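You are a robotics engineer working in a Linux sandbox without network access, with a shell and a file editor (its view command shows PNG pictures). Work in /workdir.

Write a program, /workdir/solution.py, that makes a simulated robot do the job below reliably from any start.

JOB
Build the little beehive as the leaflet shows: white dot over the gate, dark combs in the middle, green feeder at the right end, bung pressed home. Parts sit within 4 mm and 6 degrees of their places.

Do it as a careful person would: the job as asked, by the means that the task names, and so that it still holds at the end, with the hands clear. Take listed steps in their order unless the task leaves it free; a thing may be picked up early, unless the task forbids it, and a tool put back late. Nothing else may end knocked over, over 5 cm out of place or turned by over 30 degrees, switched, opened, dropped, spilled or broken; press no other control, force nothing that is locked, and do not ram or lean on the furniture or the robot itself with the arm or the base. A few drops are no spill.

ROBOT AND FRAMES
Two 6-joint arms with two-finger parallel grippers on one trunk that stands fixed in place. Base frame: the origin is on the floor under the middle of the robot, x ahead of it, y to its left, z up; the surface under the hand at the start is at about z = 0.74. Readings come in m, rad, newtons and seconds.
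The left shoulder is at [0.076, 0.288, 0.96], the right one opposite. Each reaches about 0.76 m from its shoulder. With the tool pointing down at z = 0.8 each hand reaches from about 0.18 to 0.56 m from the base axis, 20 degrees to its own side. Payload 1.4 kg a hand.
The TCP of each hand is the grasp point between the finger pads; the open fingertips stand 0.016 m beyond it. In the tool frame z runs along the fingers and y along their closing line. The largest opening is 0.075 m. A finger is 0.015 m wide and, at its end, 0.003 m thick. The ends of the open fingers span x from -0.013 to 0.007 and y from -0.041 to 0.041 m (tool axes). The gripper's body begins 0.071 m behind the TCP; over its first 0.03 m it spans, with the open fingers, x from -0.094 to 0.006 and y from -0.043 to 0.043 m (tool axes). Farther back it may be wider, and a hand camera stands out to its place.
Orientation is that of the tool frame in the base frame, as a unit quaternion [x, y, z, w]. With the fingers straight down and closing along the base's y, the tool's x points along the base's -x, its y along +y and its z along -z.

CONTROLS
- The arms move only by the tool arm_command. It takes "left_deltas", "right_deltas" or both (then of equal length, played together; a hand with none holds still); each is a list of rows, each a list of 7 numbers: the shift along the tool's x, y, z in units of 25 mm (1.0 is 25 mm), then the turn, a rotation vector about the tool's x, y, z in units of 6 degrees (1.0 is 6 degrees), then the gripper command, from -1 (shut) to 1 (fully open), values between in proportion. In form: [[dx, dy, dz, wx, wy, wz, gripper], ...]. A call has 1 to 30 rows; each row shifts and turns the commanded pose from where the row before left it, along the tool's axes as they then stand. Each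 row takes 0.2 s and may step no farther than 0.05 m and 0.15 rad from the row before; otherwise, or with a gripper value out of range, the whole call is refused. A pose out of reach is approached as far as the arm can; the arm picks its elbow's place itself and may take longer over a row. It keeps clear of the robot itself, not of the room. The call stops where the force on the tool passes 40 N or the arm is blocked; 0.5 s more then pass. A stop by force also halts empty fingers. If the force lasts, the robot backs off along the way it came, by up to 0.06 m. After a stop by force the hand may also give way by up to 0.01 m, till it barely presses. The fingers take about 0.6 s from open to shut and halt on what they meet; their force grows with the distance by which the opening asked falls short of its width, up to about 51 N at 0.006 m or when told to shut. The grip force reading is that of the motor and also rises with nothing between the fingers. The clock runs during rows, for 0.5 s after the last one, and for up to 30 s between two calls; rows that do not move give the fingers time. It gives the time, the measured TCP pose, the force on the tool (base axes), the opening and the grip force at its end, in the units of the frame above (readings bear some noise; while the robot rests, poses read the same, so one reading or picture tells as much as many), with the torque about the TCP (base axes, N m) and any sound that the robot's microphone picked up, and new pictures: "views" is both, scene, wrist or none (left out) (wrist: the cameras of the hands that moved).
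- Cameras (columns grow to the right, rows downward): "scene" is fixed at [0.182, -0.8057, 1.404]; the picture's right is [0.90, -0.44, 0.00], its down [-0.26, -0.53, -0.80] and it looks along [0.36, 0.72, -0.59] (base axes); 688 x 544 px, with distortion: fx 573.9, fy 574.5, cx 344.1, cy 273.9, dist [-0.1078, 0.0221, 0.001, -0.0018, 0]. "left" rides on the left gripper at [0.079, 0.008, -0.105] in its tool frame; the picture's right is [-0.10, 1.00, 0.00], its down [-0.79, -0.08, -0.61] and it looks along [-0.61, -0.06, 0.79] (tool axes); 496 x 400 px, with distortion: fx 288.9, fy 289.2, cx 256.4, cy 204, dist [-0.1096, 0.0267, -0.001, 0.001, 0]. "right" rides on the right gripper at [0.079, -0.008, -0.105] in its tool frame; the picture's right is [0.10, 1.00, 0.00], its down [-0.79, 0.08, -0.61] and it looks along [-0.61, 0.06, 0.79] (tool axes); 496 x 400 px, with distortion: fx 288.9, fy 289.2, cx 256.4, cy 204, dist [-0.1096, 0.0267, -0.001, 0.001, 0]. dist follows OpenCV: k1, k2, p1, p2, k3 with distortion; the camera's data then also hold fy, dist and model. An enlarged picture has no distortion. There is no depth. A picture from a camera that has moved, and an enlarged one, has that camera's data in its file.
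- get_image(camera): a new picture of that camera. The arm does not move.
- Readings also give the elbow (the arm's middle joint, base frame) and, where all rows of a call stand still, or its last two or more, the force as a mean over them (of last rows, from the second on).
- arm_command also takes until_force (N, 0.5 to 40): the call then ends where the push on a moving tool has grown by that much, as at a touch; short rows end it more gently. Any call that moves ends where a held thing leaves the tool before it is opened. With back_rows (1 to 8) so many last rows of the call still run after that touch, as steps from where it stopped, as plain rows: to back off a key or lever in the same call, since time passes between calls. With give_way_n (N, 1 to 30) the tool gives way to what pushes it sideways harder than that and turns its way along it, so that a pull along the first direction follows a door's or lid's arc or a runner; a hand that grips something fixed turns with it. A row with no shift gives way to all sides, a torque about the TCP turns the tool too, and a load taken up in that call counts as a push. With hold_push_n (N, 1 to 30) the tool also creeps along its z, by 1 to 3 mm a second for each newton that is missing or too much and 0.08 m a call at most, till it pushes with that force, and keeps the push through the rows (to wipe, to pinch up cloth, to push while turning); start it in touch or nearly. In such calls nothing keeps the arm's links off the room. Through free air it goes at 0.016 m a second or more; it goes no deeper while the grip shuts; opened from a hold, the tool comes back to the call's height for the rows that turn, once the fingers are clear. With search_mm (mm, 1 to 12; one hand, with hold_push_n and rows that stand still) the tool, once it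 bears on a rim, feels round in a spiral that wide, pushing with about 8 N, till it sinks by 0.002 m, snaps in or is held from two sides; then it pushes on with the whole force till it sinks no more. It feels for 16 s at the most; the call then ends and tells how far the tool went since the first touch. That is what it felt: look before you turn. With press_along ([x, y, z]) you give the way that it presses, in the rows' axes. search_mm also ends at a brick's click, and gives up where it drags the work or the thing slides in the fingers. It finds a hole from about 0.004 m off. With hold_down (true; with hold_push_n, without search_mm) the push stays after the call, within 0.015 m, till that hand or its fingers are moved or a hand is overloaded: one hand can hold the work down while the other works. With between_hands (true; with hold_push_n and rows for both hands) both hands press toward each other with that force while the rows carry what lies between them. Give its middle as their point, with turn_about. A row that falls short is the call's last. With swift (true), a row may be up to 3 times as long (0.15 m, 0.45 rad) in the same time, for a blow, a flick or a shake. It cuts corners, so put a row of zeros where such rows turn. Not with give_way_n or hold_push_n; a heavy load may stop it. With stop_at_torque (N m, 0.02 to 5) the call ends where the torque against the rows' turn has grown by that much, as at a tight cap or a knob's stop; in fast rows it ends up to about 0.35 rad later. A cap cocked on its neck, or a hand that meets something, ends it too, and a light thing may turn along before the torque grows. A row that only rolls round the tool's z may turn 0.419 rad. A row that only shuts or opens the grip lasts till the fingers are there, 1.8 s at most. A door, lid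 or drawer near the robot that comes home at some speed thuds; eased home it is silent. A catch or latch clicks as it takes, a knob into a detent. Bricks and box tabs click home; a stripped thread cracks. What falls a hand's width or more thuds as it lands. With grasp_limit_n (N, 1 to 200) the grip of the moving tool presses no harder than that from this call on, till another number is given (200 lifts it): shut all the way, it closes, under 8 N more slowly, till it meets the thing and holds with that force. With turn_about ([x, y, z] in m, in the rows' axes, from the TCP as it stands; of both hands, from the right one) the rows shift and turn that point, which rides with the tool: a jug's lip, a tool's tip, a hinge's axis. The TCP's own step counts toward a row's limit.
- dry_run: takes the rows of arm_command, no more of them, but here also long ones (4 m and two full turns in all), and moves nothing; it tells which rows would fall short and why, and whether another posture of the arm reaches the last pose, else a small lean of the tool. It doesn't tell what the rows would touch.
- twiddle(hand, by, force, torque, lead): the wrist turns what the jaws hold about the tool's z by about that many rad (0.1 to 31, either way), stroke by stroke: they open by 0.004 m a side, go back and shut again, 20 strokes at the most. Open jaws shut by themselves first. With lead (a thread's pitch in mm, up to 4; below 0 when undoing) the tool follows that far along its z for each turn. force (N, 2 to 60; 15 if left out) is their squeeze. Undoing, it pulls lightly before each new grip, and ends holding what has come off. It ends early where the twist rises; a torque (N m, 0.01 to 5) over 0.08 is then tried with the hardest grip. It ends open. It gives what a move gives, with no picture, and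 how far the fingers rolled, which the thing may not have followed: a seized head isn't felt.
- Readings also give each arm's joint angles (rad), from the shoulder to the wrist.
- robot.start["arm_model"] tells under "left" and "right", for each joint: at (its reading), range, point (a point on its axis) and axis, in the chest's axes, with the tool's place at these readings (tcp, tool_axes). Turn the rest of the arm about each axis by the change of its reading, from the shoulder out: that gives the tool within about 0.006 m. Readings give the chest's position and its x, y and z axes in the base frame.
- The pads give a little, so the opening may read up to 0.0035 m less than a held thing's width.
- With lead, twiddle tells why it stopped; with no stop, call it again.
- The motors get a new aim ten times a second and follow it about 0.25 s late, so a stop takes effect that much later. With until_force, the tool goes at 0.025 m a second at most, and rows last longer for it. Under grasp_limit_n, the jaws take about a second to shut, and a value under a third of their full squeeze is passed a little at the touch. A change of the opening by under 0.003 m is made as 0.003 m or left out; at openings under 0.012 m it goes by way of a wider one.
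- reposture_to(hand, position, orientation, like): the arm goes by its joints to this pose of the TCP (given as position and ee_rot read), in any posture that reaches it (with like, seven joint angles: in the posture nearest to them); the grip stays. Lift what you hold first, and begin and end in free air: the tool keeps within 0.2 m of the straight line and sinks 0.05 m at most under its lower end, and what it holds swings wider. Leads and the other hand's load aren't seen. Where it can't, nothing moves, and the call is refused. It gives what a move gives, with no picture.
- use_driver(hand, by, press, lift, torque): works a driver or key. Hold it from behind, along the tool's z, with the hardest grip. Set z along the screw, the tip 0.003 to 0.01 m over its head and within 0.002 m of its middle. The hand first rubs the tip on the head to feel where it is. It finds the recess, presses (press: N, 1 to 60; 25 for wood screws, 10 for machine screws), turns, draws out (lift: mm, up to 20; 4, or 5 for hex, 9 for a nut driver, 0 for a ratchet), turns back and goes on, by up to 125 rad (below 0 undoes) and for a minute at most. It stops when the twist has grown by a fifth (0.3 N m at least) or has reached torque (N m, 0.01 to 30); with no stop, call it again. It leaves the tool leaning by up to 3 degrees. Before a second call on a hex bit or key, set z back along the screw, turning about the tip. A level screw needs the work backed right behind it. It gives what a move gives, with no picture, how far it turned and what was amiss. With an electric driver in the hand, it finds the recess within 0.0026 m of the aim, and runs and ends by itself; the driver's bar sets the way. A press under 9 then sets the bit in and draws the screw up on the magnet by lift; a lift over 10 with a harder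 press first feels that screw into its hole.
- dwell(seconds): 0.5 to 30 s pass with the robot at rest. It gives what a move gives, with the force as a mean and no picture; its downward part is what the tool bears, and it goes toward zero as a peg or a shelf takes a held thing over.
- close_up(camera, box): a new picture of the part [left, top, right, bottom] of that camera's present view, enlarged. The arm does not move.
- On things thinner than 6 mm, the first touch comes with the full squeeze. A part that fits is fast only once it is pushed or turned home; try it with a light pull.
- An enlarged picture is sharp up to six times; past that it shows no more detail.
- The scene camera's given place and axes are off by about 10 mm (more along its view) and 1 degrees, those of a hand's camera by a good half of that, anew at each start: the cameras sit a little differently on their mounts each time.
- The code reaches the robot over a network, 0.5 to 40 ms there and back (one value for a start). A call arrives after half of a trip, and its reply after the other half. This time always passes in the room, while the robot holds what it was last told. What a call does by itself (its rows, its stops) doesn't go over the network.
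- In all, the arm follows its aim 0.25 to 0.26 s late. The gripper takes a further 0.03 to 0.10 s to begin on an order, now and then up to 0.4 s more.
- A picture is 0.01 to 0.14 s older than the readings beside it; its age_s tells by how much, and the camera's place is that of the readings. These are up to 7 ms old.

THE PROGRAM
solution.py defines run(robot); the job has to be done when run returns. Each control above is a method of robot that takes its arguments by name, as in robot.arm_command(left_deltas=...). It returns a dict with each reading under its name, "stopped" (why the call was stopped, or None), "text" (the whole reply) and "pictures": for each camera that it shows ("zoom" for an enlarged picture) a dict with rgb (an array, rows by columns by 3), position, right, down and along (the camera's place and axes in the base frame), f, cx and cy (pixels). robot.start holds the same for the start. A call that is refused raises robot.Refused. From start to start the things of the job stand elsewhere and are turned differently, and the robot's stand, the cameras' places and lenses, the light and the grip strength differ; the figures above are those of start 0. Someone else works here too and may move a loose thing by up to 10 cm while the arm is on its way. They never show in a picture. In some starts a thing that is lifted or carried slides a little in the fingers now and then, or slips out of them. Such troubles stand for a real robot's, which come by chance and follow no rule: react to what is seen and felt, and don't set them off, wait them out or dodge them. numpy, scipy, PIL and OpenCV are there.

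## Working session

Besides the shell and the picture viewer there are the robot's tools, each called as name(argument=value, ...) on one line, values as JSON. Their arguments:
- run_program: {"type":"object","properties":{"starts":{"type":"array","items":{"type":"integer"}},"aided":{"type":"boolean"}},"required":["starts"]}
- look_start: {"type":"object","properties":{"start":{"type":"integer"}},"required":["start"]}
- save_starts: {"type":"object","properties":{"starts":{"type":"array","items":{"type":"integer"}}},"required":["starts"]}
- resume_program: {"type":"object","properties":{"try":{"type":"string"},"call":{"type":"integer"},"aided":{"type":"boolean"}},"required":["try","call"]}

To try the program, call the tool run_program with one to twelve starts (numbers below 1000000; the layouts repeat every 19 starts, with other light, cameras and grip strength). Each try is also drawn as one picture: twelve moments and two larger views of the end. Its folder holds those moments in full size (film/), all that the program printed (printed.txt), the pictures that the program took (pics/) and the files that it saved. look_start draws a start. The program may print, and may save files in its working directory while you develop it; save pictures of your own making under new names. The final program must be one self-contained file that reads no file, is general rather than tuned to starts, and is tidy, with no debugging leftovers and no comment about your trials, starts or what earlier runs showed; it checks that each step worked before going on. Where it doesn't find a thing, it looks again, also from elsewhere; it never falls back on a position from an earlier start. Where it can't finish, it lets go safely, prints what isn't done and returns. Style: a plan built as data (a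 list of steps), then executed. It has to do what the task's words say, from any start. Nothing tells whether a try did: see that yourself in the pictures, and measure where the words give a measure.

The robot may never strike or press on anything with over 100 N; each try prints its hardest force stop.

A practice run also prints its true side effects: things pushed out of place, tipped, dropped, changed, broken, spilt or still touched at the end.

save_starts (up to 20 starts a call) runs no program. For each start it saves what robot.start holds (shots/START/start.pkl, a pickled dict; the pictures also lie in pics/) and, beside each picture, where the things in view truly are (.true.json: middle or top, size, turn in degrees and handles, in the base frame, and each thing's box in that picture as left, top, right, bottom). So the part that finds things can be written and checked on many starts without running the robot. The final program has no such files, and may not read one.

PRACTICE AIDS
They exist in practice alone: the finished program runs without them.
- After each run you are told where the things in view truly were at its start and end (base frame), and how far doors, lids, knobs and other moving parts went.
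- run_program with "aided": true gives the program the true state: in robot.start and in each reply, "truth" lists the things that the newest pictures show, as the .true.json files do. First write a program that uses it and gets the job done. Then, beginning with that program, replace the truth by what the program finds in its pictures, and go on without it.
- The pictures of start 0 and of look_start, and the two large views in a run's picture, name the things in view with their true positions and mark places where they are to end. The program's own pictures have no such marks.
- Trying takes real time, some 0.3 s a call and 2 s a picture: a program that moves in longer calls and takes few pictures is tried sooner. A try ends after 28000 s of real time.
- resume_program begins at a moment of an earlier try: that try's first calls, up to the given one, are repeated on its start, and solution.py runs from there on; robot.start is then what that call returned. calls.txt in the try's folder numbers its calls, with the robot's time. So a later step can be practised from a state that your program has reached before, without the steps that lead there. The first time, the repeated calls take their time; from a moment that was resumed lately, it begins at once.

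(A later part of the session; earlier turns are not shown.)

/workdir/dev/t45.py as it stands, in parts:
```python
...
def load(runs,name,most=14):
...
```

```bash
cd /workdir/dev; cat s7_cell.py; cat lab.py
```

```text
from s6_plan import *  #dev
from scipy.optimize import linear_sum_assignment

# ---------------------------------------------------------------- knowing where things are

FLAT = spread((1, 1, 0.3), (0.05, 0.05, 1))
FRAMES = (("comb", DARK),) * 2 + (("foundation", PINE),) * 3 + (("feeder", GREEN),)
HALF_TURN = flat(0, 0, 0, math.pi)
SURE = 4.0


class Cell:
    """The robot with all that it knows of the table."""

    def __init__(self, robot):
        self.robot, self.belief, self.kinds = robot, Belief(), make_kinds()
        self.parts, self.lost, self.heard = [], [], ""
        self.arms = {hand: Arm(hand, robot, self.belief, self.on_reply) for hand in HANDS}
        self.scene = Body("scene", None, camera_pose(robot.start["pictures"]["scene"]))
        self.belief.reset(self.scene, spread((10, 10, 18), 1.2))
        self.overview = View(robot.start["pictures"]["scene"], self.scene)
        table = [block((250, 1150), (-650, 800), (600, 1000 * TABLE_Z), TABLE)]
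        stand = [block((-100, 170), (-420, 420), (800, 925), BLACK), block((-90, 0), (-45, 45), (900, 1700), BLACK)]
        wall = [block((-300, 1200), (-800, -635), (0, 1150), ANY)]
        self.room = [Body("room", Shape(solids, 0.5), np.eye(4)) for solids in (table, stand, wall)]
        self.planner = Planner(self.arms, self.room, self.parts)
        self.parks = {hand: self.planner.parking(arm, self.scene.T[:3, 3]) for hand, arm in self.arms.items()}

    def on_reply(self, reply):
        self.heard += str(reply.get("heard") or "")
        for arm in self.arms.values():
            arm.read(reply)

    def note(self, *words):  #dev
        pass  #dev

    def part(self, name):
        return next(part for part in self.parts + self.lost if part.name == name)

    def group(self, part):
        """A part and all that rides on it."""
        return [part] + [other for other in self.parts + self.lost if part in other.line()[1:]]

    def doubt(self, part, cov):
        self.belief.fade(part, np.ones(6), cov)

    def robot_bodies(self):
        return [body for arm in self.arms.values() for body in arm.bodies()]

    def bodies(self):
        return self.parts + self.room[:1] + self.robot_bodies()

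    def travel(self, arm, T, slide=False):
        q, margin = arm.joints_for(T)
        if margin < -0.02:
            raise Mishap("out of reach")
        arm.follow(self.planner.path(arm, np.clip(q, LOW + 0.02, HIGH - 0.02), slide), learn=not slide)

    def park(self, arm):
        if not arm.held and np.abs(arm.q - self.parks[arm.side]).max() > 0.15:
            arm.follow(self.planner.path(arm, self.parks[arm.side]))

    # ------------------------------------------------------------ looking

    def picture(self, camera, box=None):
        reply = self.robot.get_image(camera=camera) if box is None else self.robot.close_up(camera=camera, box=box)
        return next(iter(reply["pictures"].values()))

    def hand_view(self, arm):
        return View(self.picture(arm.side), arm.camera)

    def scene_view(self, parts, border=0.0):
        """The scene camera's picture, enlarged round these parts."""
        around = np.vstack([apply(part.T, part.shape.corners) for part in parts])
        uv, size = self.overview.project(np.r_[around - border, around + border])[0], self.overview.size
        half = size / 2 * np.clip(((np.ptp(uv, axis=0) + 16) / size).max(), 0.17, 1.0)
        middle = np.clip((uv.min(0) + uv.max(0)) / 2, half, size - half)
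        return View(self.picture("scene", [int(k) for k in np.r_[middle - half, middle + half]]), self.scene)

    def fit(self, views, shown=None, span=56):
        """Corrects what is known by these views; tells how well each part fits, leaving out those that do not."""
        shown = list(self.parts if shown is None else shown)
        while shown:
            fit = self.belief.fit(views, shown, self.bodies(), span)
            rated = {part: fit.quality(part) for part in shown}
            bad = [part for part, (share, count, _) in rated.items()
                   if count >= 14 and share < 0.36 and fit.quality(part, creases=True)[0] < 0.55]
            self.note("fit", fit, views, rated, bad)  #dev
            if not bad:
                self.belief.absorb(fit)
                break
            fit.undo()
            shown = [part for part in shown if part not in bad]
        for part in shown:
            if part.sureness < 3 * SURE:
                self.weigh_sides(part, views)
        return {part: rated[part][2] for part in shown}

    def weigh_sides(self, part, views):
        """Compares a part's edges with those that it would show half a turn round, and keeps the likelier way."""
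        ways = [part.local, part.local @ HALF_TURN]
        support = np.zeros(2)
        for k, part.local in enumerate(ways):
            for view in views:
                edges = Edges(view, part, self.bodies(), 4.0, 1500)
                if edges.count:
                    edges.match(4)
                    found = np.minimum(1.0, 2 * (edges.score * (np.abs(edges.place) < 1.8)).max(1))
                    support[k] += 0.25 * (found - 0.45)[edges.lit].sum()
        part.sureness += support[0] - support[1]
        self.note("sides", part.name, support, part.sureness)  #dev
        part.local = ways[int(part.sureness < 0)]
        if part.sureness < 0:
            self.belief.fade(part, np.array([-1, -1, 1, -1, -1, 1]), 0.0)
            part.sureness *= -1

    @staticmethod
    def in_hand(arm, mm, deg):
        """The doubt about a held part's pose that comes from its shifting and turning between the fingers."""
        A = adjoint(inv(arm.held.local))
        return A @ spread(mm, deg) @ A.T

    def best_of(self, part, starts, cov, views):
        """Fits a part on trial from each start and leaves it where it fits best.

        Tells the share and the number of its edge points that were found there.
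        """
        group, tried = self.group(part), []
        for part.local in starts:
            trial = Belief()
            trial.reset(part, cov)
            fit = trial.fit(views, group, group + [body for body in self.bodies() if body not in group])
            share, count, _ = fit.quality(creases=True)
            tried.append(((share * count + 2) / (count + 6), share * count, part.local))
        share, found, part.local = max(tried, key=lambda each: each[0] * (each[1] + 2))
        self.note("best of", part.name, np.array([each[0] for each in tried]) * 10, round(found), twist(starts[0], part.local))  #dev
        return share, found

    def slack(self, part):
        """How far a part may have shifted unnoticed."""
        if isinstance(part.parent, Arm):
            return self.in_hand(part.parent, (10, 2, 10), (3, 7, 3))
        return spread((12, 12, 0.3), (0.05, 0.05, 6)) if part.parent is None else spread((9, 9, 6), (4, 4, 6))

    def has_shifted(self, part, views, swivels=(0,)):
        """Moves a part to where it fits clearly better, if there is such a place near by."""
        start = part.local
        share_here, found_here = self.best_of(part, [start], 1e-3 * self.slack(part), views)
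        starts = [pose(R=ry(math.radians(angle))) @ start for angle in swivels]
        share, found = self.best_of(part, starts, self.slack(part), views)
        if share > max(share_here + 0.08, 0.55 * (gap(start, part.local)[1] > 0.2)) and found > 1.15 * found_here + 2:
            return True
        part.local = start
        return False

    def look(self, arm, *focus):
        """Looks with a hand and, enlarged round the parts in focus, with the scene camera."""
        views = [self.hand_view(arm)] + ([self.scene_view(focus)] if focus else [])
        if arm.held:
            self.doubt(arm.held, self.in_hand(arm, 0.7, 0.7))
        fitting = self.fit(views)
        stacks = {part.line()[-1] for part in focus if part.parent in self.parts and fitting.get(part, 0.0) < 0.35}
        for base in stacks:
            self.doubt(base, 0.5 * self.slack(base))
        fitting, before = self.fit(views) if stacks else fitting, {part: part.local for part in focus}
        astray = [part for part in focus if part not in fitting or fitting[part] < 0.45 and self.has_shifted(part, views)]
        if not astray:
            return
        for part in astray:
            if part is arm.held and part not in fitting:
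                self.has_shifted(part, views, (0, -14, 14, -28, 28, -42, 42))
            self.doubt(part, self.slack(part) * (0.1 if part in fitting or part is arm.held else 1.0))
        fitting = self.fit(views, [part for part in self.parts if part in astray or part in fitting])
        for part in astray:
            if part not in fitting:
                part.local = before[part]
                raise Astray([each for each in part.line() if each in self.parts and each not in fitting][-1])

    # ------------------------------------------------------------ searching

    def expect(self, name, parent=None, place=(0, 0, 0)):
        """Adds a part that is still to be found."""
        part = Part(name, self.kinds[name], pose(place))
        part.parent, part.near = parent, (MIDDLE, REACH)
        self.lost.append(part)
        self.belief.reset(part, spread((1.5, 1.5, 0.5), (0.5, 0.5, 1)))
        return part

    def lose(self, part):
        """Counts a part, with all that rides on it, as not where it was."""
        if part.parent not in self.arms.values():
            part.haunts.append((part.parent, part.local))
        part.attach(None)
        part.near, group = (part.T[:2, 3], np.full(2, 0.25)), self.group(part)
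        self.lost += [each for each in group if each not in self.lost]
        self.parts[:] = [each for each in self.parts if each not in group]
        part.sureness = np.inf if np.isinf(part.sureness) else 0.0

    def spot(self, part, colours):
        """Seeks a lost part in one view, where it has been and where its colours are; its edges must fit too."""
        group, last = self.group(part), part.T
        colours.explain(self.parts)
        options = [(parent, local) for parent, local in part.haunts[:-3:-1] if parent not in self.lost]
        options += [(None, T) for _, T in colours.candidates(group, pose(TABLE_Z * UP), part.kind.turns, *part.near)]
        for part.parent, part.local in options:
            score, seen = colours.score(group)
            self.note("candidate", part, score, seen)  #dev
            if part.parent is None and (score < 0.2 or seen < 0.45):
                continue
            view = self.scene_view(group, 0.012) if colours.view.camera is self.scene else colours.view
            ways = [part.local] + [part.local @ HALF_TURN] * (part.sureness < SURE)
            share, _ = self.best_of(part, ways, spread((9, 9, 8), (1, 1, 5)) if part.parent is None else spread(7, 6), [view])
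            self.note("tried", part, colours.score(group)[0], share)  #dev
            if share > 0.45 and colours.score(group)[0] + share > (0.8 if part.name == "leaflet" or part.parent else 1.1):
                if part.parent is None:
                    eye, middle = view.camera.T[:3, 3], apply(part.T, part.shape.centre)
                    middle += (eye - middle) * (TABLE_Z + part.shape.centre[2] - middle[2]) / (eye - middle)[2]
                    part.T = flat(*middle, yaw_of(part.T)) @ pose(-part.shape.centre)
                self.belief.reset(part, spread((30, 30, 0.3), (0.05, 0.05, 5)) if part.parent is None else spread(4, 3))
                self.lost[:] = [each for each in self.lost if each not in group]
                self.parts += group
                self.name_frames([each for each in group if each.name == "frame"], colours)
                self.fit([view], group, 14)
                return
        part.parent, part.local = None, last

    def name_frames(self, frames, colours):
        """Tells the frames in the rack apart by the colours of their top bars."""
        bar = np.c_[np.zeros(21), np.linspace(-0.05, 0.05, 21), np.full(21, 0.097)]
        suit = [[colours.like[stuff, colours.lookup(apply(frame.T, bar))[0]].mean() for _, stuff in FRAMES] for frame in frames]
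        for k, sort in zip(*linear_sum_assignment(np.reshape(suit, (-1, len(FRAMES))), maximize=True)):
            frames[k].name = FRAMES[sort][0]
            frames[k].kind = self.kinds[frames[k].name]
            frames[k].shape = frames[k].kind.shape
        self.note("frames", [frame.name for frame in frames], np.array(suit) * 10) if frames else 0  #dev

    def study(self, view):
        """Corrects what is known by a view, and seeks the lost parts in it."""
        self.fit([view])
        roots = [part for part in self.lost if part.parent is None]
        if roots:
            colours = Colours(view, self.robot_bodies() + self.room[1:2])
            for part in roots:
                self.spot(part, colours)

    def look_out(self, hand, azimuth, reach, lean):
        """Takes a hand high over the table and studies what it sees from there."""
        arm, azimuth = self.arms[hand], SIDE[hand] * math.radians(azimuth)
        at = shoulder(hand) + [reach * math.cos(azimuth), reach * math.sin(azimuth), 0.03]
        self.park(self.arms[OTHER[hand]])
        self.travel(arm, pose(at, tool_axes(1.3 * azimuth, math.radians(lean))))
        self.study(self.hand_view(arm))

    def unknown(self):
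        return self.lost + [part for part in self.parts if part.sureness < SURE]

    def search(self):
        """Looks from above and then from ever more places, till all parts are found and known the right way round."""
        if not self.unknown():
            return
        for arm in self.arms.values():
            self.park(arm)
        self.study(View(self.picture("scene"), self.scene))
        places = [(hand, azimuth, reach, lean) for hand in HANDS for azimuth in (35, 10, -20, -45)
                  for reach, lean in ((0.38, 20), (0.28, 0)) if not self.arms[hand].held]

        def aside(hand, azimuth, reach, lean):
            aim = shoulder(hand) + (reach + 0.03 + 0.007 * lean) * rz(SIDE[hand] * math.radians(azimuth))[:, 0]
            return np.linalg.norm(aim[:2] - self.unknown()[0].line()[-1].T[:2, 3])

        while self.unknown() and places:
            places.sort(key=lambda place: aside(*place))
            with contextlib.suppress(Mishap):
                self.look_out(*places.pop(0))

    def survey(self):
        """Finds all the things, and learns how far off the readings of both arms are."""
        for name in ("leaflet", "box", "roof", "rack", "floor", "crown board", "gate block", "bung"):
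            self.expect(name, place=(*MIDDLE, TABLE_Z))
        for x in RACK_SLOTS:
            self.expect("frame", self.part("rack"), (x / 1000, 0, 0.009))
        self.expect("gate", self.part("gate block"), (0, 0, 0.006))
        for arm in self.arms.values():
            self.park(arm)
        self.overview = View(self.picture("scene"), self.scene)
        self.study(self.overview)
        for hand in HANDS:
            for azimuth in (10, -20, -45):
                with contextlib.suppress(Mishap):
                    self.look_out(hand, azimuth, 0.38, 20)
# development harness
from s8_job import *
from dv import overlay, wire
import pickle, time, traceback
np.set_printoptions(precision=1,suppress=True,linewidth=200)
MM=np.array([1e3,1e3,1e3,57.3,57.3,57.3])
NM={'hive floor':'floor','hive box':'box','crown board':'crown board','hive roof':'roof','cork bung':'bung','entrance gate':'gate','gate block':'gate block','frame rack':'rack','foundation frame':'foundation','comb frame':'comb','frame feeder':'feeder','leaflet':'leaflet'}
def fm(T): return f'({T[0,3]*1000:.0f},{T[1,3]*1000:.0f},{T[2,3]*1000:.0f},{math.degrees(yaw_of(T)):.0f})'
def show(part,r):
    if r is None: return 'NONE'
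    k=part.kind; o=''
    def gr(h,g): return f"{h[0]}{math.degrees(math.acos(-k.G[g][2,2])):.0f}{'s' if k.slide[g] else ''}{np.round(k.G[g][:2,3]*1e3).astype(int)}"
    for m in r:
        if m[0]=='take': o+=gr(m[1],m[2])+(f'~{math.degrees(m[3]):.0f}' if m[3] else '')
        if m[0]=='put': o+='>'+fm(m[1])
        if m[0]=='pass': o+='='+fm(m[1])+gr(m[2],m[3])
    return o
class Tap:
    """records all calls"""
    def __init__(s,robot): s.r=robot; s.start=robot.start; s.Refused=robot.Refused; s.log=[]; s.n=0; s.truth={}; s.time=0; s.spent=0
    def __getattr__(s,name):
        def f(**k):
            t=time.time(); r=getattr(s.r,name)(**k); s.n+=1; s.time=r.get('time_s',s.time); s.spent+=time.time()-t
            s.log.append((name,k,{a:b for a,b in r.items() if a!='pictures'}))
            odd={a:b for a,b in r.items() if not a.startswith(('left','right','chest','time','truth','text','pictures','taken')) and 'times;' not in a and not a.startswith('stop') and b}
            if odd: s.say('REPLY',odd)
            if r.get('truth'): s.truth=r['truth']
            return r
        return f
class Lab(Builder):
    def __init__(s,robot):
        s.f=open('log.txt','w'); s.n=0; s.t0=time.time(); s.tap=Tap(robot); s.tap.say=s.say; super().__init__(s.tap,leaflet_steps())
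    def say(s,*a): print(f'[{s.tap.n} {s.tap.time:.0f}s {time.time()-s.t0:.0f}]',*a,file=s.f,flush=True)
    def note(s,tag,*w):
        if tag=='fit':
            F,views,rated,bad=w
            s.snaps=getattr(s,'snaps',[])+[(s.n+k,v.camera.T,v.camera.name,v.f,v.c,v.dist,[(p.name,p.T) for p in s.parts+s.robot_bodies()]) for k,v in enumerate(views)]
            for v in views: cv2.imwrite(f'r{s.n:03d}.jpg',v.rgb[...,::-1],[1,95]); cv2.imwrite(f'o{s.n:03d}.jpg',overlay(v,F.edges)[...,::-1]); s.n+=1
            moved=[f'{b.name[:4]}{twist(st,b.local)*MM}' for b,st in zip(F.free,F.start) if gap(st,b.local)[0]>.002 or gap(st,b.local)[1]>.025]
            s.say(f'  o{s.n-len(views)}',' '.join(f'{p.name[:3]}:{q:.1f}/{n}/{l:.1f}' for p,(q,n,l) in rated.items() if n>=10 and (l<.45 or isinstance(p.parent,Arm))),*moved,'BAD' if bad else '',*[p.name for p in bad])
        elif tag in('candidate','tried'): s.say(tag,w[0].name,fm(w[0].T),*[f'{x:.2f}' for x in w[1:]])
        elif tag=='route': s.say('ROUTE',w[0].name,fm(w[0].T),show(*w),f'{s.planner.last:.1f}')
        elif len(w)>2 and isinstance(w[-1],Part):
            s.say(tag,*[x*MM if np.shape(x)==(6,) else x for x in w[:-2]],'| err',s.err(*w[-2:]))
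        else: s.say(tag,*[x*MM if isinstance(x,np.ndarray) and x.shape==(6,) else x for x in w])
    def true(s,p):
        c=apply(p.T,p.shape.centre); T=[t for t in s.tap.truth if NM.get(t['name'])==p.name]
        return min(T,key=lambda t:np.linalg.norm(t['centre']-c)) if T else None
    def err(s,p,o):
        a,b=s.true(p),s.true(o)
        if not a or not b: return ''
        d=(apply(p.T,p.shape.centre)-apply(o.T,o.shape.centre))-(np.array(a['centre'])-b['centre'])
        return f"{d@o.T[:3,:3]*1e3} t{a['tilt']}"
    def keep(s):
        d={k:v for k,v in s.__dict__.items() if k not in('f','tap','robot','t0','last','n')}; d['snaps']=[]
        for a in s.arms.values(): a.robot=a.on_reply=None
        pickle.dump(d,open(f'state{s.tap.n}.pkl','wb'))
        for a in s.arms.values(): a.robot,a.on_reply=s.tap,s.on_reply
    @classmethod
    def restore(cls,robot,path):
        s=cls.__new__(cls); s.__dict__.update(pickle.load(open(path,'rb'))); s.f=open('log.txt','w'); s.n=0; s.t0=time.time(); s.robot=s.tap=Tap(robot); s.tap.say=s.say; s.tap.n=int(path.split('state')[-1][:-4])
        for a in s.arms.values(): a.robot,a.on_reply=s.tap,s.on_reply
        for a in s.arms.values(): a.servo.restart(a.q)
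        s.kinds=make_kinds(); s.planner.shunned={}
        for p in s.parts+s.lost:
            p.kind=s.kinds[p.name]; p.shape=p.kind.shape
            for k,v in Part(p.name,p.kind,p.T).__dict__.items(): p.__dict__.setdefault(k,v)
        for old,new in zip(s.steps[::-1],leaflet_steps()[::-1]):
            old.__dict__.update({k:v for k,v in new.__dict__.items() if k not in('part','rounds','failures','accepted','tries','aim_off') or k not in old.__dict__})
        return s
    def from_truth(s):
        for arm in s.arms.values(): s.park(arm)
        v=View(s.picture('scene'),s.scene); T=list(s.tap.truth); have={t['name'] for t in T}; T+=[t for t in s.tap.start['truth'] if t['name'] not in have]
        s.say([t['name'] for t in T])
        for t in sorted(T,key=lambda t:t['name'] not in('frame rack','gate block')):
            if t['name'] in NM:
                n=NM[t['name']]; s.add(n,flat(*t['centre'][:2],t['foot_top_z'][0],math.radians(t['yaw'])),FLAT,s.part('rack') if n in('comb','foundation','feeder') else s.part('gate block') if n=='gate' else None)
        if not any(p.name=='leaflet' for p in s.parts):
            c=Colours(v,s.robot_bodies()).candidates(s.kinds['leaflet'].shape,pose((0,0,.74)),1,np.array([.85,.05]),(.25,.4)); s.add('leaflet',c[0][1],FLAT*400)
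        s.say([p.name for p in s.parts]); s.fit([v]); s.planner.map_table()
    def report(s,truth):
        o=''
        for p in s.parts:
            T=[t for t in truth if NM.get(t['name'])==p.name]
            if T and p.name!='leaflet':
                c=apply(p.T,p.shape.centre); t=min(T,key=lambda t:np.linalg.norm(t['centre']-c))
                o+=f" {p.name[:3]} {np.linalg.norm(c-t['centre'])*1e3:.0f},{math.degrees(wrap(yaw_of(p.T)-math.radians(t['yaw']),2*math.pi/p.kind.turns)):.0f}"+(f'[{p.sureness:.0f}]' if p.sureness<1e9 else '')
        return o+' LOST '*bool(s.lost)+' '.join(p.name for p in s.lost)
    def save(s):
        s.say('robot calls took',round(s.tap.spent)); pickle.dump((s.tap.start,[(n,k,{a:b for a,b in r.items() if a!='pictures'}) for n,k,r in s.tap.log]),open('log.pkl','wb')); pickle.dump(s.snaps,open('snaps.pkl','wb'))
def go(robot,state=None,cls=None):
    cls=cls or Lab
    c=cls.restore(robot,state) if state else cls(robot)
    try:
        if not state: c.survey(); c.say('FOUND',c.report(robot.start.get('truth',[])))
        c.build(); c.finish(); c.say('END',[s.name for s in c.steps if not c.done(s)])
    except Exception: c.say(traceback.format_exc())
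    finally: c.save()
```

```bash
cd /workdir/dev; cat s8_job.py
```

```text
from s7_cell import *  #dev

# ---------------------------------------------------------------- the job


class Mouth:
    """A tight spot, met `height` above the seat by the part's section at `level`. All in mm."""

    def __init__(self, height, within, level=0, aside=(0, 0)):
        self.height, self.within, self.key = height / 1000, within, pose((0, 0, level / 1000))
        self.aside = np.array(aside) / 1000


class Step:
    """Put a part of this name on the one named `on`, at this place (mm), by way of these tight spots.

    A part that is `guided` is set down with a light push, and one that `snaps` is then pressed home.
    One that `covers` shuts in those before it.
    """

    def __init__(self, name, on=None, place=(0, 0, 0), mouths=(), guided=True, snaps=False, covers=False):
        self.name, self.on, self.place, self.mouths = name, on, pose(np.array(place) / 1000), mouths
        self.guided, self.snaps, self.covers = guided, snaps, covers
        self.play = spread((0.6, 0.6, 2.5), (1.5, 1.5, 0.6)) if guided else spread((2.5, 2.5, 0.7), (0.4, 0.4, 1.5))
        self.part, self.rounds, self.failures, self.accepted = None, 0, 0, False
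        self.tries, self.aim_off = 0, np.zeros(3)  # how often it was set down; what that showed the aim to be off by


def slot(name, k):
    return Step(name, "box", (34 * (k - 3.5), 0, 11.3), [Mouth(86, (2.0, 1.5)), Mouth(13.5, (1.5, 0.5), level=85)])


def leaflet_steps():
    return [Step("floor"),
            Step("gate", "floor", (0, -68, 18.5), [Mouth(17.5, (0.6, 1.0))]),
            Step("box", "floor", (0, 17.3, 17.7), [Mouth(18, (1.2, 0.8), aside=(0, 1.7))], covers=True),
            slot("comb", 3), slot("comb", 4),
            slot("foundation", 1), slot("foundation", 2), slot("foundation", 5),
            slot("feeder", 6),
            Step("crown board", "box", (0, 0, 110), [Mouth(0, (0.8, 0.8))], guided=False, covers=True),
            Step("bung", "crown board", (0, 0, 10.5), [Mouth(14, (0.8, 0.8))], snaps=True),
            Step("roof", "box", (0, 0, 98), [Mouth(21, (1.2, 1.2)), Mouth(0, (0.8, 0.8))], guided=False, covers=True)]


HOVER = 0.007
RETRIES = np.array([(0, 0), (0, 0), (0, 1), (0, -1), (1, 0), (-1, 0)]) * 0.0015
LOOSE = (3, 3, 5, 2.5, 2.5, 2.5)
FINGERTIP = pose((0.0069, 0, 0.016))
PUSHES = (19, 21, 23, 25, 27, 29)
SEATED = np.array([0.0012, 0.0012, 0.0002, 0.002, 0.002, 0.012])  # the play of a guided part that has gone home
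MOST_ROUNDS = 12


class Builder(Cell):
    """Carries out the steps."""

    def __init__(self, robot, steps):
        super().__init__(robot)
        self.steps, self.site, self.sliding, self.grasp = steps, None, False, None

    def holder(self):
        return next((arm for arm in self.arms.values() if arm.held), None)

    def check_grip(self, arm):
        if arm.gap < 0.003:
            raise Mishap(f"the {arm.held.name} slipped out")

    def carry(self, arm, T):
        """Takes the held part to a pose."""
        self.travel(arm, T @ inv(arm.held.local), self.sliding)
        self.check_grip(arm)

    # ------------------------------------------------------------ taking and leaving

    def close_on(self, arm, part, g, G):
        """Goes down over a grasp and shuts the fingers."""
        arm.settle(raised(part.T @ G, 0.04), LOOSE, tries=3)
        arm.glide(part.T @ G)
        miss = arm.settle(part.T @ G, (2.5, 1.5, 1.8, 2, 2, 2), tries=5)
        self.note("at grasp", miss_of(arm.T, part.T @ G))  #dev
        if miss > 3:
            raise Mishap(f"the fingers did not get to the {part.name}")
        arm.grip(0.0)
        self.note("gap", arm.gap)  #dev
        if not -0.005 < arm.gap - part.kind.width[g] < 0.006:
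            self.doubt(part, spread(4, 3))
            raise Mishap(f"the fingers missed the {part.name}")

    def hold(self, arm, part, g):
        """Counts a part as held, and as centred between the fingers."""
        if part.parent not in self.arms.values():
            part.haunts.append((part.parent, part.local))
        part.attach(arm)
        part.local = shifted(part.local, (0, -(part.local @ part.kind.G[g])[1, 3], 0))
        arm.held = part
        self.belief.reset(part, self.in_hand(arm, (2.5, 0.8, 2.5), 2.5))
        arm.unsettle(spread(1.5, 0.4))

    def take(self, part, hand, g, skew):
        arm, kind, support = self.arms[hand], part.kind, part.parent
        self.park(self.arms[OTHER[hand]])
        pivot = pose(kind.G[g, :3, 3])
        G = pivot @ flat(0, 0, 0, skew) @ inv(pivot) @ kind.G[g]
        self.grasp, arm.opening = (part, hand, g), OPEN if skew else kind.opening[g]
        self.travel(arm, raised(part.T @ G, 0.04))
        self.look(arm, part)
        self.close_on(arm, part, g, G)
        self.hold(arm, part, g)
        self.sliding = kind.slide[g]
        if skew:
            part.local = inv(kind.G[g])
            self.doubt(part, spread((14, 1, 2), (0, 0, 8)))
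            arm.relax(arm.q)
            self.look(arm, part)
        if support is not None:
            self.doubt(support.line()[-1], FLAT)
        if not self.sliding:
            arm.servo.bear(kind.weight)
            arm.glide(raised(arm.T, kind.rise))
            self.check_grip(arm)
            self.look(arm, part)

    def let_go(self, arm, q, play, support=None):
        part = arm.held
        arm.relax(q)
        self.check_grip(arm)
        arm.grip(min(arm.gap + play, OPEN))
        part.attach(support)
        arm.held, self.sliding = None, False
        if support is None:
            part.T = flat(*part.T[:2, 3], TABLE_Z, yaw_of(part.T))
        self.belief.reset(part, 16 * FLAT if support is None else spread(3, 2))
        arm.unsettle(spread(1.5, 0.4))

    def back_off(self, arm):
        """Draws the hand up and, at the end of the arm's reach, a little inward."""
        inward = unit((shoulder(arm.side) - arm.T[:3, 3]) * (1, 1, 0))
        for way in [height * UP for height in (0.045, 0.03)] + [0.03 * UP + back * inward for back in (0.004, 0.008, 0.015)]:
            if arm.joints_for(shifted(arm.T, way))[1] > -0.02:
                return arm.glide(shifted(arm.T, way), learn=False)

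    def pass_over(self, part, station, hand, g):
        giver, arm, kind = self.holder(), self.arms[hand], part.kind
        self.park(arm)
        self.carry(giver, station)
        giver.settle(station, (6, 6, 6, 2, 2, 3), part.local, tries=3)
        self.look(giver, part)
        self.grasp, arm.opening = (part, hand, g), kind.opening[g]
        self.travel(arm, raised(part.T @ kind.G[g], 0.04))
        self.look(arm, part)
        self.close_on(arm, part, g, kind.G[g])
        giver.held = None
        self.hold(arm, part, g)
        giver.relax(giver.q)
        arm.relax(arm.q, kind.weight)
        giver.grip(kind.opening[g] + 0.01)
        self.back_off(giver)
        self.park(giver)
        self.check_grip(arm)
        self.look(arm, part)

    def set_down(self, part, station):
        """Puts the held part on the table."""
        arm = self.holder()
        if self.sliding:
            self.carry(arm, raised(station, 0.002))
            arm.settle(station, (5, 5, 9, 5, 5, 2), part.local, tries=3)
        else:
            self.carry(arm, raised(station, 0.025))
            self.look(arm, part)
            arm.settle(raised(station, 0.02), (4, 4, 6, 1.5, 1.5, 2), part.local, tries=4)
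            arm.glide(raised(station, -0.004) @ inv(part.local), 0.006, learn=False)
        self.let_go(arm, arm.q, 0.02)
        self.back_off(arm)
        self.look(arm, part)

    # ------------------------------------------------------------ fitting parts together

    def enter(self, part, support, place, mouth):
        """Aims the held part at a tight spot by sight, and dips it in."""
        arm = self.holder()

        def height():
            return (part.T @ mouth.key - support.T @ place @ mouth.key)[2, 3] - mouth.height

        for shift in RETRIES:
            entry = shifted(place, np.r_[mouth.aside + shift, mouth.height])
            if abs(height() - HOVER) > 0.005:
                arm.glide(support.T @ raised(entry, HOVER + 0.001) @ inv(part.local), 0.008, learn=False)
            for _ in range(3):
                self.look(arm, part, support)
                before = arm.q
                off = arm.settle(support.T @ entry @ mouth.key, mouth.within + (3, 1.1, 1.1, 0.7), part.local @ mouth.key, hover=HOVER)
                self.note("aimed", np.array([off]), twist(support.T @ entry @ mouth.key, part.T @ mouth.key), part, support)  #dev
                if np.abs(arm.q - before).max() < 0.025 and off < 1.5:
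                    break
            if off > 3:
                raise Mishap(f"the {part.name} cannot be brought over its place")
            q, above = arm.q, height()
            for depth in (0.008, 0.017):
                arm.dip(q, part.local @ mouth.key, above + depth)
                self.check_grip(arm)
                self.note("dipped", twist(support.T @ entry @ mouth.key, part.T @ mouth.key), part, support)  #dev
                if height() < (-0.005 if mouth.height else 0.0):
                    return
            if not mouth.height and height() < 0.002:
                return
        raise Mishap(f"the {part.name} does not go in")

    def seat(self, part, step, support, place):
        """Brings the held part over its place, passes it through the tight spots, and sets it down."""
        arm, over = self.holder(), raised(place, part.kind.rise + 0.006)
        self.carry(arm, support.T @ over)
        part.haunts.append((support, place))
        if part.kind.rise > step.mouths[0].height + 0.015:
            self.look(arm, part, support)
            arm.settle(support.T @ over, (3, 3, 6, 1.5, 1.5, 1.5), part.local, tries=3)
        for mouth in step.mouths:
            self.enter(part, support, shifted(place, -step.aim_off), mouth)
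        q = arm.q
        if step.guided:
            arm.glide(support.T @ place @ inv(part.local), 0.005, learn=False)
            q = arm.joints_for(support.T @ place @ inv(part.local))[0]
            self.note("down", twist(support.T @ place, part.T), part, support)  #dev
            arm.press(2.0, q)
            self.note("pressed", twist(support.T @ place, part.T), part, support)  #dev
        self.doubt(support.line()[-1], FLAT)
        self.let_go(arm, q, 0.008, support)
        part.local = place @ nudge(step.play @ np.linalg.solve(step.play + spread(1.5, 0.8), twist(place, part.local)))
        self.belief.reset(part, step.play)
        step.tries, step.accepted = step.tries + 1, False
        self.back_off(arm)
        self.look(arm, part, support)
        self.note("left", twist(support.T @ place, part.T), part, support)  #dev
        if not step.guided:
            step.aim_off = np.clip(step.aim_off + 0.6 * (part.local - place)[:3, 3] * (1, 1, 0), -0.002, 0.002)
        elif self.placed(step) and not step.snaps:
            part.local = place @ nudge(np.clip(twist(place, part.local), -SEATED, SEATED))
            self.belief.reset(part, np.diag((SEATED / 2 + 0.0002) ** 2))

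    def press_home(self, part):
        """Presses on a part's top with the shut fingertips, harder at each call, and listens for its snap."""
        cost = self.planner.picking(part, part.T[None])[0]
        h, g = np.unravel_index(cost.argmin(), cost.shape)
        arm = self.arms[HANDS[h]]
        self.park(self.arms[OTHER[arm.side]])
        self.grasp, arm.opening = (part, arm.side, g), 0.0
        touch = pose(part.shape.hi[2] * UP, part.kind.G[g, :3, :3]) @ pose((0.002, 0, 0))
        self.travel(arm, raised(part.T @ touch @ inv(FINGERTIP), 0.015))
        self.look(arm, part, part.parent)
        off = arm.settle(part.T @ touch, (2, 2, 3, 4, 4, 4), FINGERTIP, hover=HOVER)
        self.note("over", off, miss_of(arm.T @ FINGERTIP, part.T @ touch))  #dev
        if off > 2:
            raise Mishap(f"the fingers did not get to the {part.name}")
        arm.dip(arm.q, FINGERTIP, (arm.T @ FINGERTIP - part.T @ touch)[2, 3] + 0.006)
        q, self.heard = arm.q, ""
        self.note("touch", miss_of(arm.T @ FINGERTIP, part.T @ touch), part, part.parent)  #dev
        try:
            arm.push(PUSHES[part.pushes], q)
        finally:
            part.pushes += 1
            part.snapped = "snap" in self.heard or part.pushes == len(PUSHES)
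        self.note("push", miss_of(arm.T @ FINGERTIP, part.T @ touch), part, part.parent)  #dev
        arm.relax(q)
        self.doubt(part.parent, 4 * FLAT)
        self.back_off(arm)
        self.look(arm, part, part.parent)

    # ------------------------------------------------------------ working through the steps

    def choose_site(self):
        pool, places, jobs = list(self.parts), {None: np.eye(4)}, []
        for step in self.steps:
            step.part = next(part for part in pool if part.name == step.name)
            pool.remove(step.part)
            places[step.name] = places[step.on] @ step.place
            jobs.append((step.part, places[step.name]))
        self.site = self.planner.site(jobs)

    def goal(self, step):
        return self.site if step.on is None else self.part(step.on).T @ step.place

    def placed(self, step):
        part = step.part
        if part not in self.parts or part.parent in self.arms.values():
            return False
        if step.on is None:
            return len(self.group(part)) > 1 or (np.array(gap(self.site, part.T)) < (0.015, 0.1)).all()
        off = min((twist(goal, part.T) for goal in part.kind.copies(self.goal(step))), key=lambda off: abs(off[5]))
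        aside = 0.006 if step.guided else min(0.0017 + 0.0004 * step.tries + 0.001 * step.accepted, 0.0035)
        step.accepted = (np.hypot(*off[:2]) < aside and -0.006 < off[2] < 0.0033 and np.hypot(*off[3:5]) < math.radians(3)
                         and (part.kind.round or abs(off[5]) < math.radians(4)))
        return step.accepted

    def done(self, step):
        return self.placed(step) and (step.part.snapped or not step.snaps)

    def beyond_help(self, step):
        """Whether a part that sits on its support is best left as it is."""
        part = step.part
        loaded = part.name == "box" and len(self.group(part)) > 1
        return step.on is not None and part.parent is self.part(step.on) and (loaded or step.rounds >= MOST_ROUNDS)

    def due(self):
        """The step to work on: that of the part in hand, or else the first one that is open and not shut in."""
        over = [self.done(step) or self.beyond_help(step) for step in self.steps]
        first = max([k for k, step in enumerate(self.steps) if step.covers and over[k]], default=0)
        open_steps = [step for k, step in enumerate(self.steps) if k >= first and not over[k]]
        return next(iter([step for step in self.steps if step.part.parent in self.arms.values()] + open_steps), None)

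    def advance(self, step):
        """Plans a part's way to its place, and carries it out up to where the part is next put down."""
        part = step.part
        if step.snaps and self.placed(step):
            return self.press_home(part)
        moves = self.planner.route(part, self.goal(step), self.holder() is not None and step.failures % 3 == 2)
        self.note("route", part, moves)  #dev
        if moves is None:
            raise Mishap(f"the {part.name} is out of reach")
        for move in moves:
            if move[0] == "take":
                self.take(part, *move[1:])
            elif move[0] == "pass":
                self.pass_over(part, *move[1:])
            elif move is moves[-1] and step.on is not None:
                support = self.part(step.on)
                places = part.kind.copies(step.place)
                return self.seat(part, step, support, min(places, key=lambda place: gap(support.T @ place, move[1])[1]))
            else:
                return self.set_down(part, move[1])

    def recover(self, mishap):
        """Gets the hands clear after a mishap, and notes what has to be sought."""
        if self.grasp and not isinstance(mishap, Astray):
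            self.planner.shun(*self.grasp)
        self.grasp = None
        for arm in sorted(self.arms.values(), key=lambda arm: arm.held is not None):
            part = arm.held
            if part and arm.gap < 0.003:
                self.lose(part)
                arm.held, self.sliding = None, False
                arm.servo.bear(0.0)
            elif part and self.sliding:
                self.let_go(arm, arm.q, 0.02)
            if not arm.held and not arm.opening:
                arm.grip(min(max(arm.gap, 0.016) + 0.014, OPEN))
            for _ in range(3):
                if self.planner.clearance(arm) < 0.012:
                    self.back_off(arm)
        if isinstance(mishap, Astray) and mishap.part in self.parts and mishap.part.parent not in self.arms.values():
            self.lose(mishap.part)

    def build(self):
        """Works on till all steps are done or one has failed too often."""
        mishap, step, setbacks = None, None, 0
        while setbacks < 40:
            try:
                if mishap:
                    self.recover(mishap)
                mishap = None
                self.search()
                if any(part.name != "leaflet" for part in self.lost):
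                    return
                if self.site is None:
                    self.planner.map_table(Colours(self.overview, []).table)
                    self.choose_site()
                step = self.due()
                if step is None or step.rounds >= MOST_ROUNDS:
                    return
                step.rounds += 1
                self.keep()  #dev
                self.advance(step)
            except (Mishap, self.robot.Refused) as error:
                self.note("MISHAP", error)  #dev
                mishap, setbacks = error, setbacks + 1
                if step:
                    step.failures += 1

    def keep(self):  #dev
        pass  #dev

    def finish(self):
        """Puts down what is still held, draws the hands back, and tells what is not done."""
        for _ in range(4):
            try:
                arm = self.holder()
                if arm:
                    self.set_down(arm.held, self.planner.refuge(arm))
                for arm in self.arms.values():
                    self.park(arm)
                break
            except (Mishap, self.robot.Refused) as error:
                with contextlib.suppress(Mishap, self.robot.Refused):
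                    self.recover(error)
        for part in self.lost:
            print(f"Not found: the {part.name}")
        undone = [step.name for step in self.steps if not self.done(step)]
        print("Not done: " + ", ".join(undone) if undone else "The beehive is built.")


def run(robot):
    builder = Builder(robot, leaflet_steps())
    builder.survey()
    builder.build()
    builder.finish()
```

```bash
cd /workdir/dev; cat lg.sh; head -c 9000 ../runs/023_start62/log.txt; ls ../runs/023_start62 | grep -v '^[or][0-9]' | head -80 | tr '\n' ' '
```

```text
#!/bin/bash
# usage: lg.sh run [from] [to]  -- short log
f=$(ls -d /workdir/runs/$1* | head -1)/log.txt
awk -v a=${2:-0} -v b=${3:-99999} '{n=substr($1,2)+0; if(n>=a && n<=b) print}' $f | grep -v "^\[[0-9 s]*\]   o" | grep -v "candidate\|tried\|sides\|best of\|^ \[\|] frames\| down \| pressed \| gap \|REPLY .'stop" | cut -c1-150
[4 19s 29] candidate leaflet (551,441,740,120) 0.61 0.87
[5 19s 31] best of leaflet [1.8] 76 [ 3.   3.   4.  -1.7 -0.6 -1.4]
[5 19s 31] tried leaflet (547,442,744,119) 0.60 0.18
[5 19s 31] candidate leaflet (566,396,740,120) 0.67 0.78
[6 19s 32] best of leaflet [2.1] 80 [-3.1 -7.2  2.4 -1.2 -0.8 -0. ]
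[6 19s 32] tried leaflet (573,397,742,120) 0.77 0.21
[6 19s 32] candidate leaflet (728,204,740,-80) 0.08 0.38
[6 19s 34] candidate box (514,410,740,100) 0.35 0.95
[7 19s 37] best of box [5.6 5.8] 240 [-17.7 -23.6 -34.9  -1.5  -4.8 175.6]
[7 19s 37] tried box (540,397,705,-84) 0.38 0.58
[7 19s 37] candidate box (505,452,740,100) 0.21 1.00
[8 19s 39] best of box [3.8 3.7] 163 [-28.2  -2.9 -15.   -3.1  -6.  177.1]
[8 19s 39] tried box (513,425,725,-83) 0.34 0.37
[8 19s 39] candidate box (539,469,740,-156) 0.18 1.00
[8 19s 39] candidate roof (609,-259,740,12) 0.31 0.48
[9 19s 42] best of roof [1.] 17 [ 1.5  3.9 -3.7  0.3  0.1 -2. ]
[9 19s 42] tried roof (610,-255,736,10) 0.26 0.10
[9 19s 42] candidate roof (573,-214,740,88) 0.34 0.41
[9 19s 42] candidate roof (519,-250,740,128) 0.19 0.75
[9 19s 43] candidate rack (301,-153,740,96) 0.37 0.39
[9 19s 43] candidate rack (398,207,740,152) 0.18 0.52
[9 19s 43] candidate rack (328,233,740,168) 0.22 0.38
[9 19s 44] candidate floor (510,107,740,88) 0.36 0.61
[10 19s 48] best of floor [5.6 6.1] 150 [   2.4    2.9   -8.4    1.1    1.5 -177.2]
[10 19s 48] tried floor (507,109,732,-89) 0.33 0.61
[10 19s 48] candidate floor (445,98,740,-140) 0.43 0.42
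[10 19s 48] candidate floor (287,377,740,80) 0.28 0.61
[11 19s 50] best of floor [2.5 2.8] 156 [  -0.8   -1.5    2.3   -1.8    3.1 -175.7]
[11 19s 50] tried floor (288,376,742,-96) 0.25 0.28
[11 19s 51] candidate crown board (333,380,740,92) 0.61 0.77
[12 19s 53] best of crown board [5.7] 51 [ 0.8 -2.9 -8.4  2.  -1.7 -4.3]
[12 19s 53] tried crown board (336,381,732,88) 0.65 0.57
[12 19s 54]   o0  scen[ -0.7  -3.6 -27.6   1.3   0.3  -1.3] crow[-34.  -35.   -0.   -0.   -0.   -0.3] 
[12 19s 56] candidate gate block (452,-182,740,132) 0.15 0.88
[12 19s 56] candidate gate block (480,-166,740,140) 0.35 0.30
[12 19s 56] candidate gate block (496,-182,740,140) 0.30 0.33
[12 19s 57] candidate bung (444,-446,740,8) 0.39 0.88
[13 19s 60] best of bung [2.8] 12 [ 2.9 -0.7  3.1 -0.1  0.1  0.1]
[13 19s 60] tried bung (447,-446,743,8) 0.31 0.28
[13 19s 60] candidate bung (496,-450,740,8) 0.33 1.00
[14 19s 63] best of bung [2.6] 10 [-2.7 -2.2  1.  -0.3  0.   0.3]
[14 19s 63] tried bung (494,-453,741,8) 0.31 0.26
[14 19s 63] candidate bung (436,-262,740,16) 0.29 0.88
[15 19s 65] best of bung [3.3] 13 [-5.  -6.3  5.1  0.  -0.3  0.3]
[15 19s 65] tried bung (433,-269,745,16) 0.17 0.33
[17 36s 73]   o1  left[ 3.4  0.4  3.5 -1.8  2.4 -1.9] crow[-11.4 -15.2  -0.   -0.    0.   -0.1] 
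[17 36s 74] candidate leaflet (891,71,740,-172) 0.24 0.51
[17 36s 74] best of leaflet [3.7] 28 [ 9.6  2.   0.1 -0.1 -0.2 -1.4]
[17 36s 74] tried leaflet (882,68,740,-173) 0.22 0.37
[17 36s 74] candidate leaflet (1010,-48,740,-76) 0.24 0.44
[17 36s 74] candidate leaflet (906,145,740,-156) 0.20 0.43
[17 36s 75] candidate box (564,386,740,96) 0.34 0.95
[17 36s 76] best of box [6.9 3.9] 163 [ -7.1 -12.9 -32.1   6.5  -2.    1.8]
[17 36s 76] tried box (577,380,708,98) 0.51 0.69
[17 36s 76]   o2  left[ -1.8   6.3 -12.3   3.1  -6.3  -1.5] box[ -2.3 -51.   -0.    0.   -0.    0.9] 
[17 36s 76] sides box [22.1 28. ] -5.969511032104492
[17 36s 77] candidate rack (495,163,740,-16) 0.31 0.33
[17 36s 77] candidate rack (530,93,740,72) 0.12 0.45
[17 36s 77] candidate rack (381,655,740,56) 0.33 0.03
[17 36s 77] candidate floor (631,60,740,92) 0.50 0.61
[17 36s 77] best of floor [6.3 8.4] 116 [  -1.5    6.8   -0.8   -0.1   -0.1 -178. ]
[17 36s 77] tried floor (624,59,739,-86) 0.54 0.84
[17 36s 77]   o3  
[17 36s 77] sides floor [19.7  8.9] 10.733555793762207
[17 36s 80] candidate gate block (824,642,740,140) 1.17 0.05
[17 36s 80] candidate gate block (764,602,740,48) 2.25 0.03
[17 36s 80] candidate gate block (848,650,740,68) 0.38 0.06
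[17 36s 80] candidate bung (484,702,740,8) 0.21 0.38
[17 36s 80] candidate bung (808,614,740,-16) 14.04 0.00
[17 36s 80] candidate bung (600,522,740,-8) 1.01 0.05
[19 48s 89]   o4  left[-1.8  0.9  2.2 -0.4 -0.1  0.8] box[ 2.  -2.7  0.1 -0.  -0.  -1.3] floo[  1.7 -10.6  -0.1   0.   -0.   -1.7] crow[ 1.9  3.1  0.  -0.  -0.  -1. ] 
[19 48s 89] sides box [11.2  9.5] 7.729223251342773
[19 48s 89] sides floor [36.1 14. ] 32.849968910217285
[19 48s 90] candidate leaflet (862,130,740,-84) 0.37 0.63
[19 48s 90] best of leaflet [9.] 72 [ -9.8 -10.7   2.7  -1.3  -0.   -3.4]
[19 48s 90] tried leaflet (850,139,743,-87) 0.40 0.90
[19 48s 90]   o5  leaf[-2.7 -4.9  0.3 -0.  -0.   0. ] 
[19 48s 90] candidate roof (672,-349,740,96) 0.46 0.52
[19 48s 90] best of roof [3.] 15 [-3.3 -2.1  2.9  0.6  0.4  3.5]
[19 48s 90] tried roof (675,-352,743,99) 0.44 0.30
[19 48s 90] candidate roof (699,-349,740,160) 0.47 0.50
[19 48s 90] best of roof [2.4] 9 [ 3.2  1.  -1.4  0.3  0.1 -2.3]
[19 48s 90] tried roof (696,-349,739,158) 0.45 0.24
[19 48s 90] candidate roof (663,-367,740,120) 0.40 0.66
[19 48s 90] best of roof [7.5] 29 [ 0.5  0.9 -2.   0.2 -0.   5. ]
[19 48s 90] tried roof (662,-367,738,125) 0.42 0.75
[19 48s 91]   o6  roof[-3.3  1.6 -0.1 -0.   0.   0. ] 
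[19 48s 91] candidate rack (424,-250,740,88) 0.45 0.76
[19 48s 91] best of rack [8.2] 160 [ 0.2 10.7 -0.3  0.1 -0.1 -3.1]
[19 48s 91] tried rack (414,-249,740,85) 0.55 0.82
[19 48s 91] frames ['comb', 'foundation', 'foundation', 'feeder', 'comb', 'foundation'] [[2.5 2.5 5.7 5.7 5.7 0. ]
 [0.  0.  7.4 7.4 7.4 1. ]
 [0.  0.  6.  6.  6.  2.9]
 [1.4 1.4 0.  0.  0.  6.2]
 [9.7 9.7 0.  0.  0.  0. ]
 [0.  0.  9.4 9.4 9.4 0.1]]
[19 48s 91]   o7  
[19 48s 95] candidate gate block (424,62,740,100) 0.66 1.00
[19 48s 95] best of gate block [8.3] 81 [ 0.   0.6 -0.8  0.3  0.1 -2.3]
[19 48s 95] tried gate block (423,62,739,98) 0.69 0.83
[19 48s 95]   o8  
[19 48s 96] candidate bung (428,-22,740,16) 0.72 1.00
[19 48s 96] best of bung [8.2] 20 [ 1.8 -3.4 -3.   0.2  0.  -0.6]
[19 48s 96] tried bung (431,-25,737,15) 0.70 0.82
[19 48s 96]   o9  
[21 58s 105]   o10 com:0.3/29/0.3 left[-0.7 -2.1  0.9 -0.   0.1  0.2] leaf[ 3.9 -2.3  0.1 -0.  -0.   0.2] box[ 1.7 -1.3 -0.   0.   0.  -0.3] roof[ 0.4  5.4 -0.  -0.   0.  -0.4] rack[-1.8  3.8  0.   0.   0.  -0.4] floo[ 1.7 -2.6 -0.  -0.   0.  -0.3] gate[-0.7  2.6 -0.   0.  -0.  -0.4] bung[-3.1 -0.5 -0.  -0.   0.   0.7] BAD comb
[21 58s 105]   o11  left[-0.7 -2.1  0.8 -0.   0.1  0.2] leaf[ 4.  -2.3  0.1 -0.  -0.   0.2] box[ 1.8 -1.3 -0.   0.   0.  -0.3] roof[ 0.2  5.5 -0.   0.   0.  -0.4] rack[-1.9  3.8 -0.   0.   0.  -0.5] floo[ 1.8 -2.6 -0.  -0.   0.  -0.3] gate[-0.8  2.6 -0.   0.  -0.  -0.4] bung[-3.1 -0.5 -0.  -0.   0.   0.7] 
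[21 58s 105] sides box [0. 0.] 7.729223251342773
[25 74s 119]   o12  righ[-0.9  1.  -3.5 -2.3 -0.9 -0.5] roof[-3.4  0.7 -0.4 -0.   0.   0.2] 
[25 74s 119] sides box [0. 0.] 7.729223251342773
[27 80s 129]   o13  righ[ 2.4 -1.7 -0.1  0.5  0.4  0.1] box[ 0.8 -1.9  0.  -0.  -0.  -0.1] rack[-1.2  1.6  0.1  0.   0.   0. ] floo[ 0.8 -2.   0.2 -0.   0.  -0. ] crow[-1.7  1.1 -0.2  0.  -0.   0.1] gate[-0.8  2.  -0.   0.  -0.  -0. ] bung[-2.  -0.4  0.   0.   0.  -0.5] 
[27 80s 129] sides box [9.4 8.4] 8.765401840209961
[29 86s 141]   o14  
[29 86s 141] sides box [8.3 7.9] 9.150062561035156
[29 86s 141] FOUND  cro 12,1 box 11,0[9] flo 6,0[33] roo 2,1 rac 4,0 com 3,1 fou 4,1 fou 4,0 fee 4,1 com 5,0 fou 5,0 gat 8,0 gat 7,0 bun 6,6
[29 86s 204] ROUTE floor (609,53,740,-88) l25[-34 -68]>(572,27,740,-75) 0.3
[35 136s 244]   o15 box:0.0/127/0.1 gat:0.5/23/0.4 gat:0.0/13/0.3 left[ 3.9 -1.   3.6  0.3  0.6  0.3] scen[-1.1  7.7 -1.2  0.3  0.1  0. ] leaf[ 1.7 -1.   0.5 -0.   0.   0.1] crow[-2.3 -0.2  0.4 -0.   0.   0. ] BAD box
[35 136s 244]   o17 lea:0.6/83/0.4 gat:0.5/24/0.4 gat:0.0/14/0.3 left[ 3.8 -0.9  3.7  0.3  0.6  0.3] scen[-1.9  8.8 -0.7  0.3  0.1 -0. ] crow[-2.2 -0.2  0.4 -0.   0.   0. ] BAD gate
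[35 136s 245]   o19 gat:0.6/25/0.4 left[ 3.8 -0.9  3.7  0.3  0.6  0.3] scen[-2.1  9.1 -0.5  0.4  0.1 -0. ] crow[-2.3 -0.3  0.3 -0.   0.   0. ] 
[36 139s 247] at grasp [-0.3 -0.7 -0.   0.  -0.2 -0.1]
[37 141s 249] gap 0.0198
[40 143s 254]   o21 box:0.1/125/0.1 flo:0.9/278/0.9 lea:0.5/72/0.4 gat:0.4/27/0.3 gat:0.0/14/0.3 left[-2.9 -2.6  1.1 -0.2 -0.4 -0.2] scen[-0.1 -1.8 -0.8 -0.1  0.  -0. ] BAD box gate
[40 143s 254]   o23 flo:0.9/278/0.9 lea:0.5/72/0.4 gat:0.4/27/0.3 left[-2.9 -2.6  1.3 -0.2 -0.5 -0.2] 
[43 148s 262]   o25 box:0.0/88/0.1 flo:0.9/275/0.8 lea:0.3/101/0.3 gat:0.2/46/0.3 gat:0.1/82/0.1 bun:0.1/21/0.3 scen[ 0.7 -2.2 -0.6 -0.1 -0.   0. ] BAD box leaflet gate block gate bung
[43 148s 263]   o27 flo:0.9/280/0.9 
[50 158s 274]   o29 box:0.1/88/0.1 lea:0.5/101/0.4 gat:0.3/38/0.3 gat:0.0/25/0.2 left[-0.  -0.6  3.5 -0.2  0.  -0. ] scen[-1.   1.3  1.6  0.   0.1  0. ] floo[-0.6  1.  -2.1 -0.2 -0.   0.1] BAD box gate block gate
[50 158s 274]   o31 lea:0.5/101/0.4 left[ 0.1 -0.3  2.4 -0.2  0.1  0. ] 
[50 158s 274] ROUTE gate (41calls.txt film film.png log.pkl log.txt pics printed.txt snaps.pkl solution.py state113.pkl state193.pkl state230.pkl state286.pkl state29.pkl state350.pkl state394.pkl state434.pkl state473.pkl state50.pkl state555.pkl state610.pkl state620.pkl state651.pkl state709.pkl state719.pkl state726.pkl state73.pkl state754.pkl state783.pkl state812.pkl state82.pkl state822.pkl state883.pkl state939.pkl 
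```

```bash
cd /workdir/dev; ls ../runs/023_start62/pics | head -20; ls ../shots | tr '\n' ' '; python3 - <<'E'
import pickle,numpy as np
st,log=pickle.load(open('/workdir/runs/023_start62/log.pkl','rb'))
for t in st['truth']: print(t['name'],t['centre'],t['yaw'],t.get('box'),t['foot_top_z'])
p=st['pictures']['scene']
for k,v in p.items():
    if k!='rgb': print(k,v)
E
```

```text
000_left.json
000_left.png
000_right.json
000_right.png
000_scene.json
000_scene.png
006_scene.json
006_scene.png
007_zoom.json
007_zoom.png
008_zoom.json
008_zoom.png
009_zoom.json
009_zoom.png
010_zoom.json
010_zoom.png
011_zoom.json
011_zoom.png
012_zoom.json
012_zoom.png
0 1 10 11 12 13 14 15 16 17 18 2 3 4 5 6 7 8 9 hive floor [0.615, 0.051, 0.758] -88.0 None [0.74, 0.776]
entrance gate [0.426, 0.059, 0.765] -83.0 None [0.746, 0.784]
hive box [0.61, 0.371, 0.795] -83.0 None [0.74, 0.85]
foundation frame [0.422, -0.15, 0.797] -96.0 None [0.749, 0.846]
foundation frame [0.409, -0.272, 0.797] -96.0 None [0.749, 0.846]
comb frame [0.418, -0.191, 0.797] -96.0 None [0.749, 0.846]
comb frame [0.4, -0.354, 0.797] -96.0 None [0.749, 0.846]
foundation frame [0.405, -0.313, 0.797] -96.0 None [0.749, 0.846]
frame feeder [0.413, -0.232, 0.797] -96.0 None [0.749, 0.846]
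crown board [0.415, 0.339, 0.752] -94.0 None [0.74, 0.764]
hive roof [0.657, -0.375, 0.785] 124.0 None [0.74, 0.83]
cork bung [0.431, -0.026, 0.755] -151.0 None [0.74, 0.77]
gate block [0.426, 0.059, 0.748] -83.0 None [0.74, 0.756]
frame rack [0.411, -0.252, 0.789] -96.0 None [0.74, 0.838]
position [-0.7031  1.0025  1.8246]
right [-0.621  -0.7838  0.    ]
down [-0.4285  0.3395 -0.8374]
along [ 0.6563 -0.52   -0.5467]
f 660.1
cx 344.1
cy 273.9
fy 660.7
dist [-0.1078  0.0221  0.001  -0.0018  0.    ]
model radial
age_s 0.075
```

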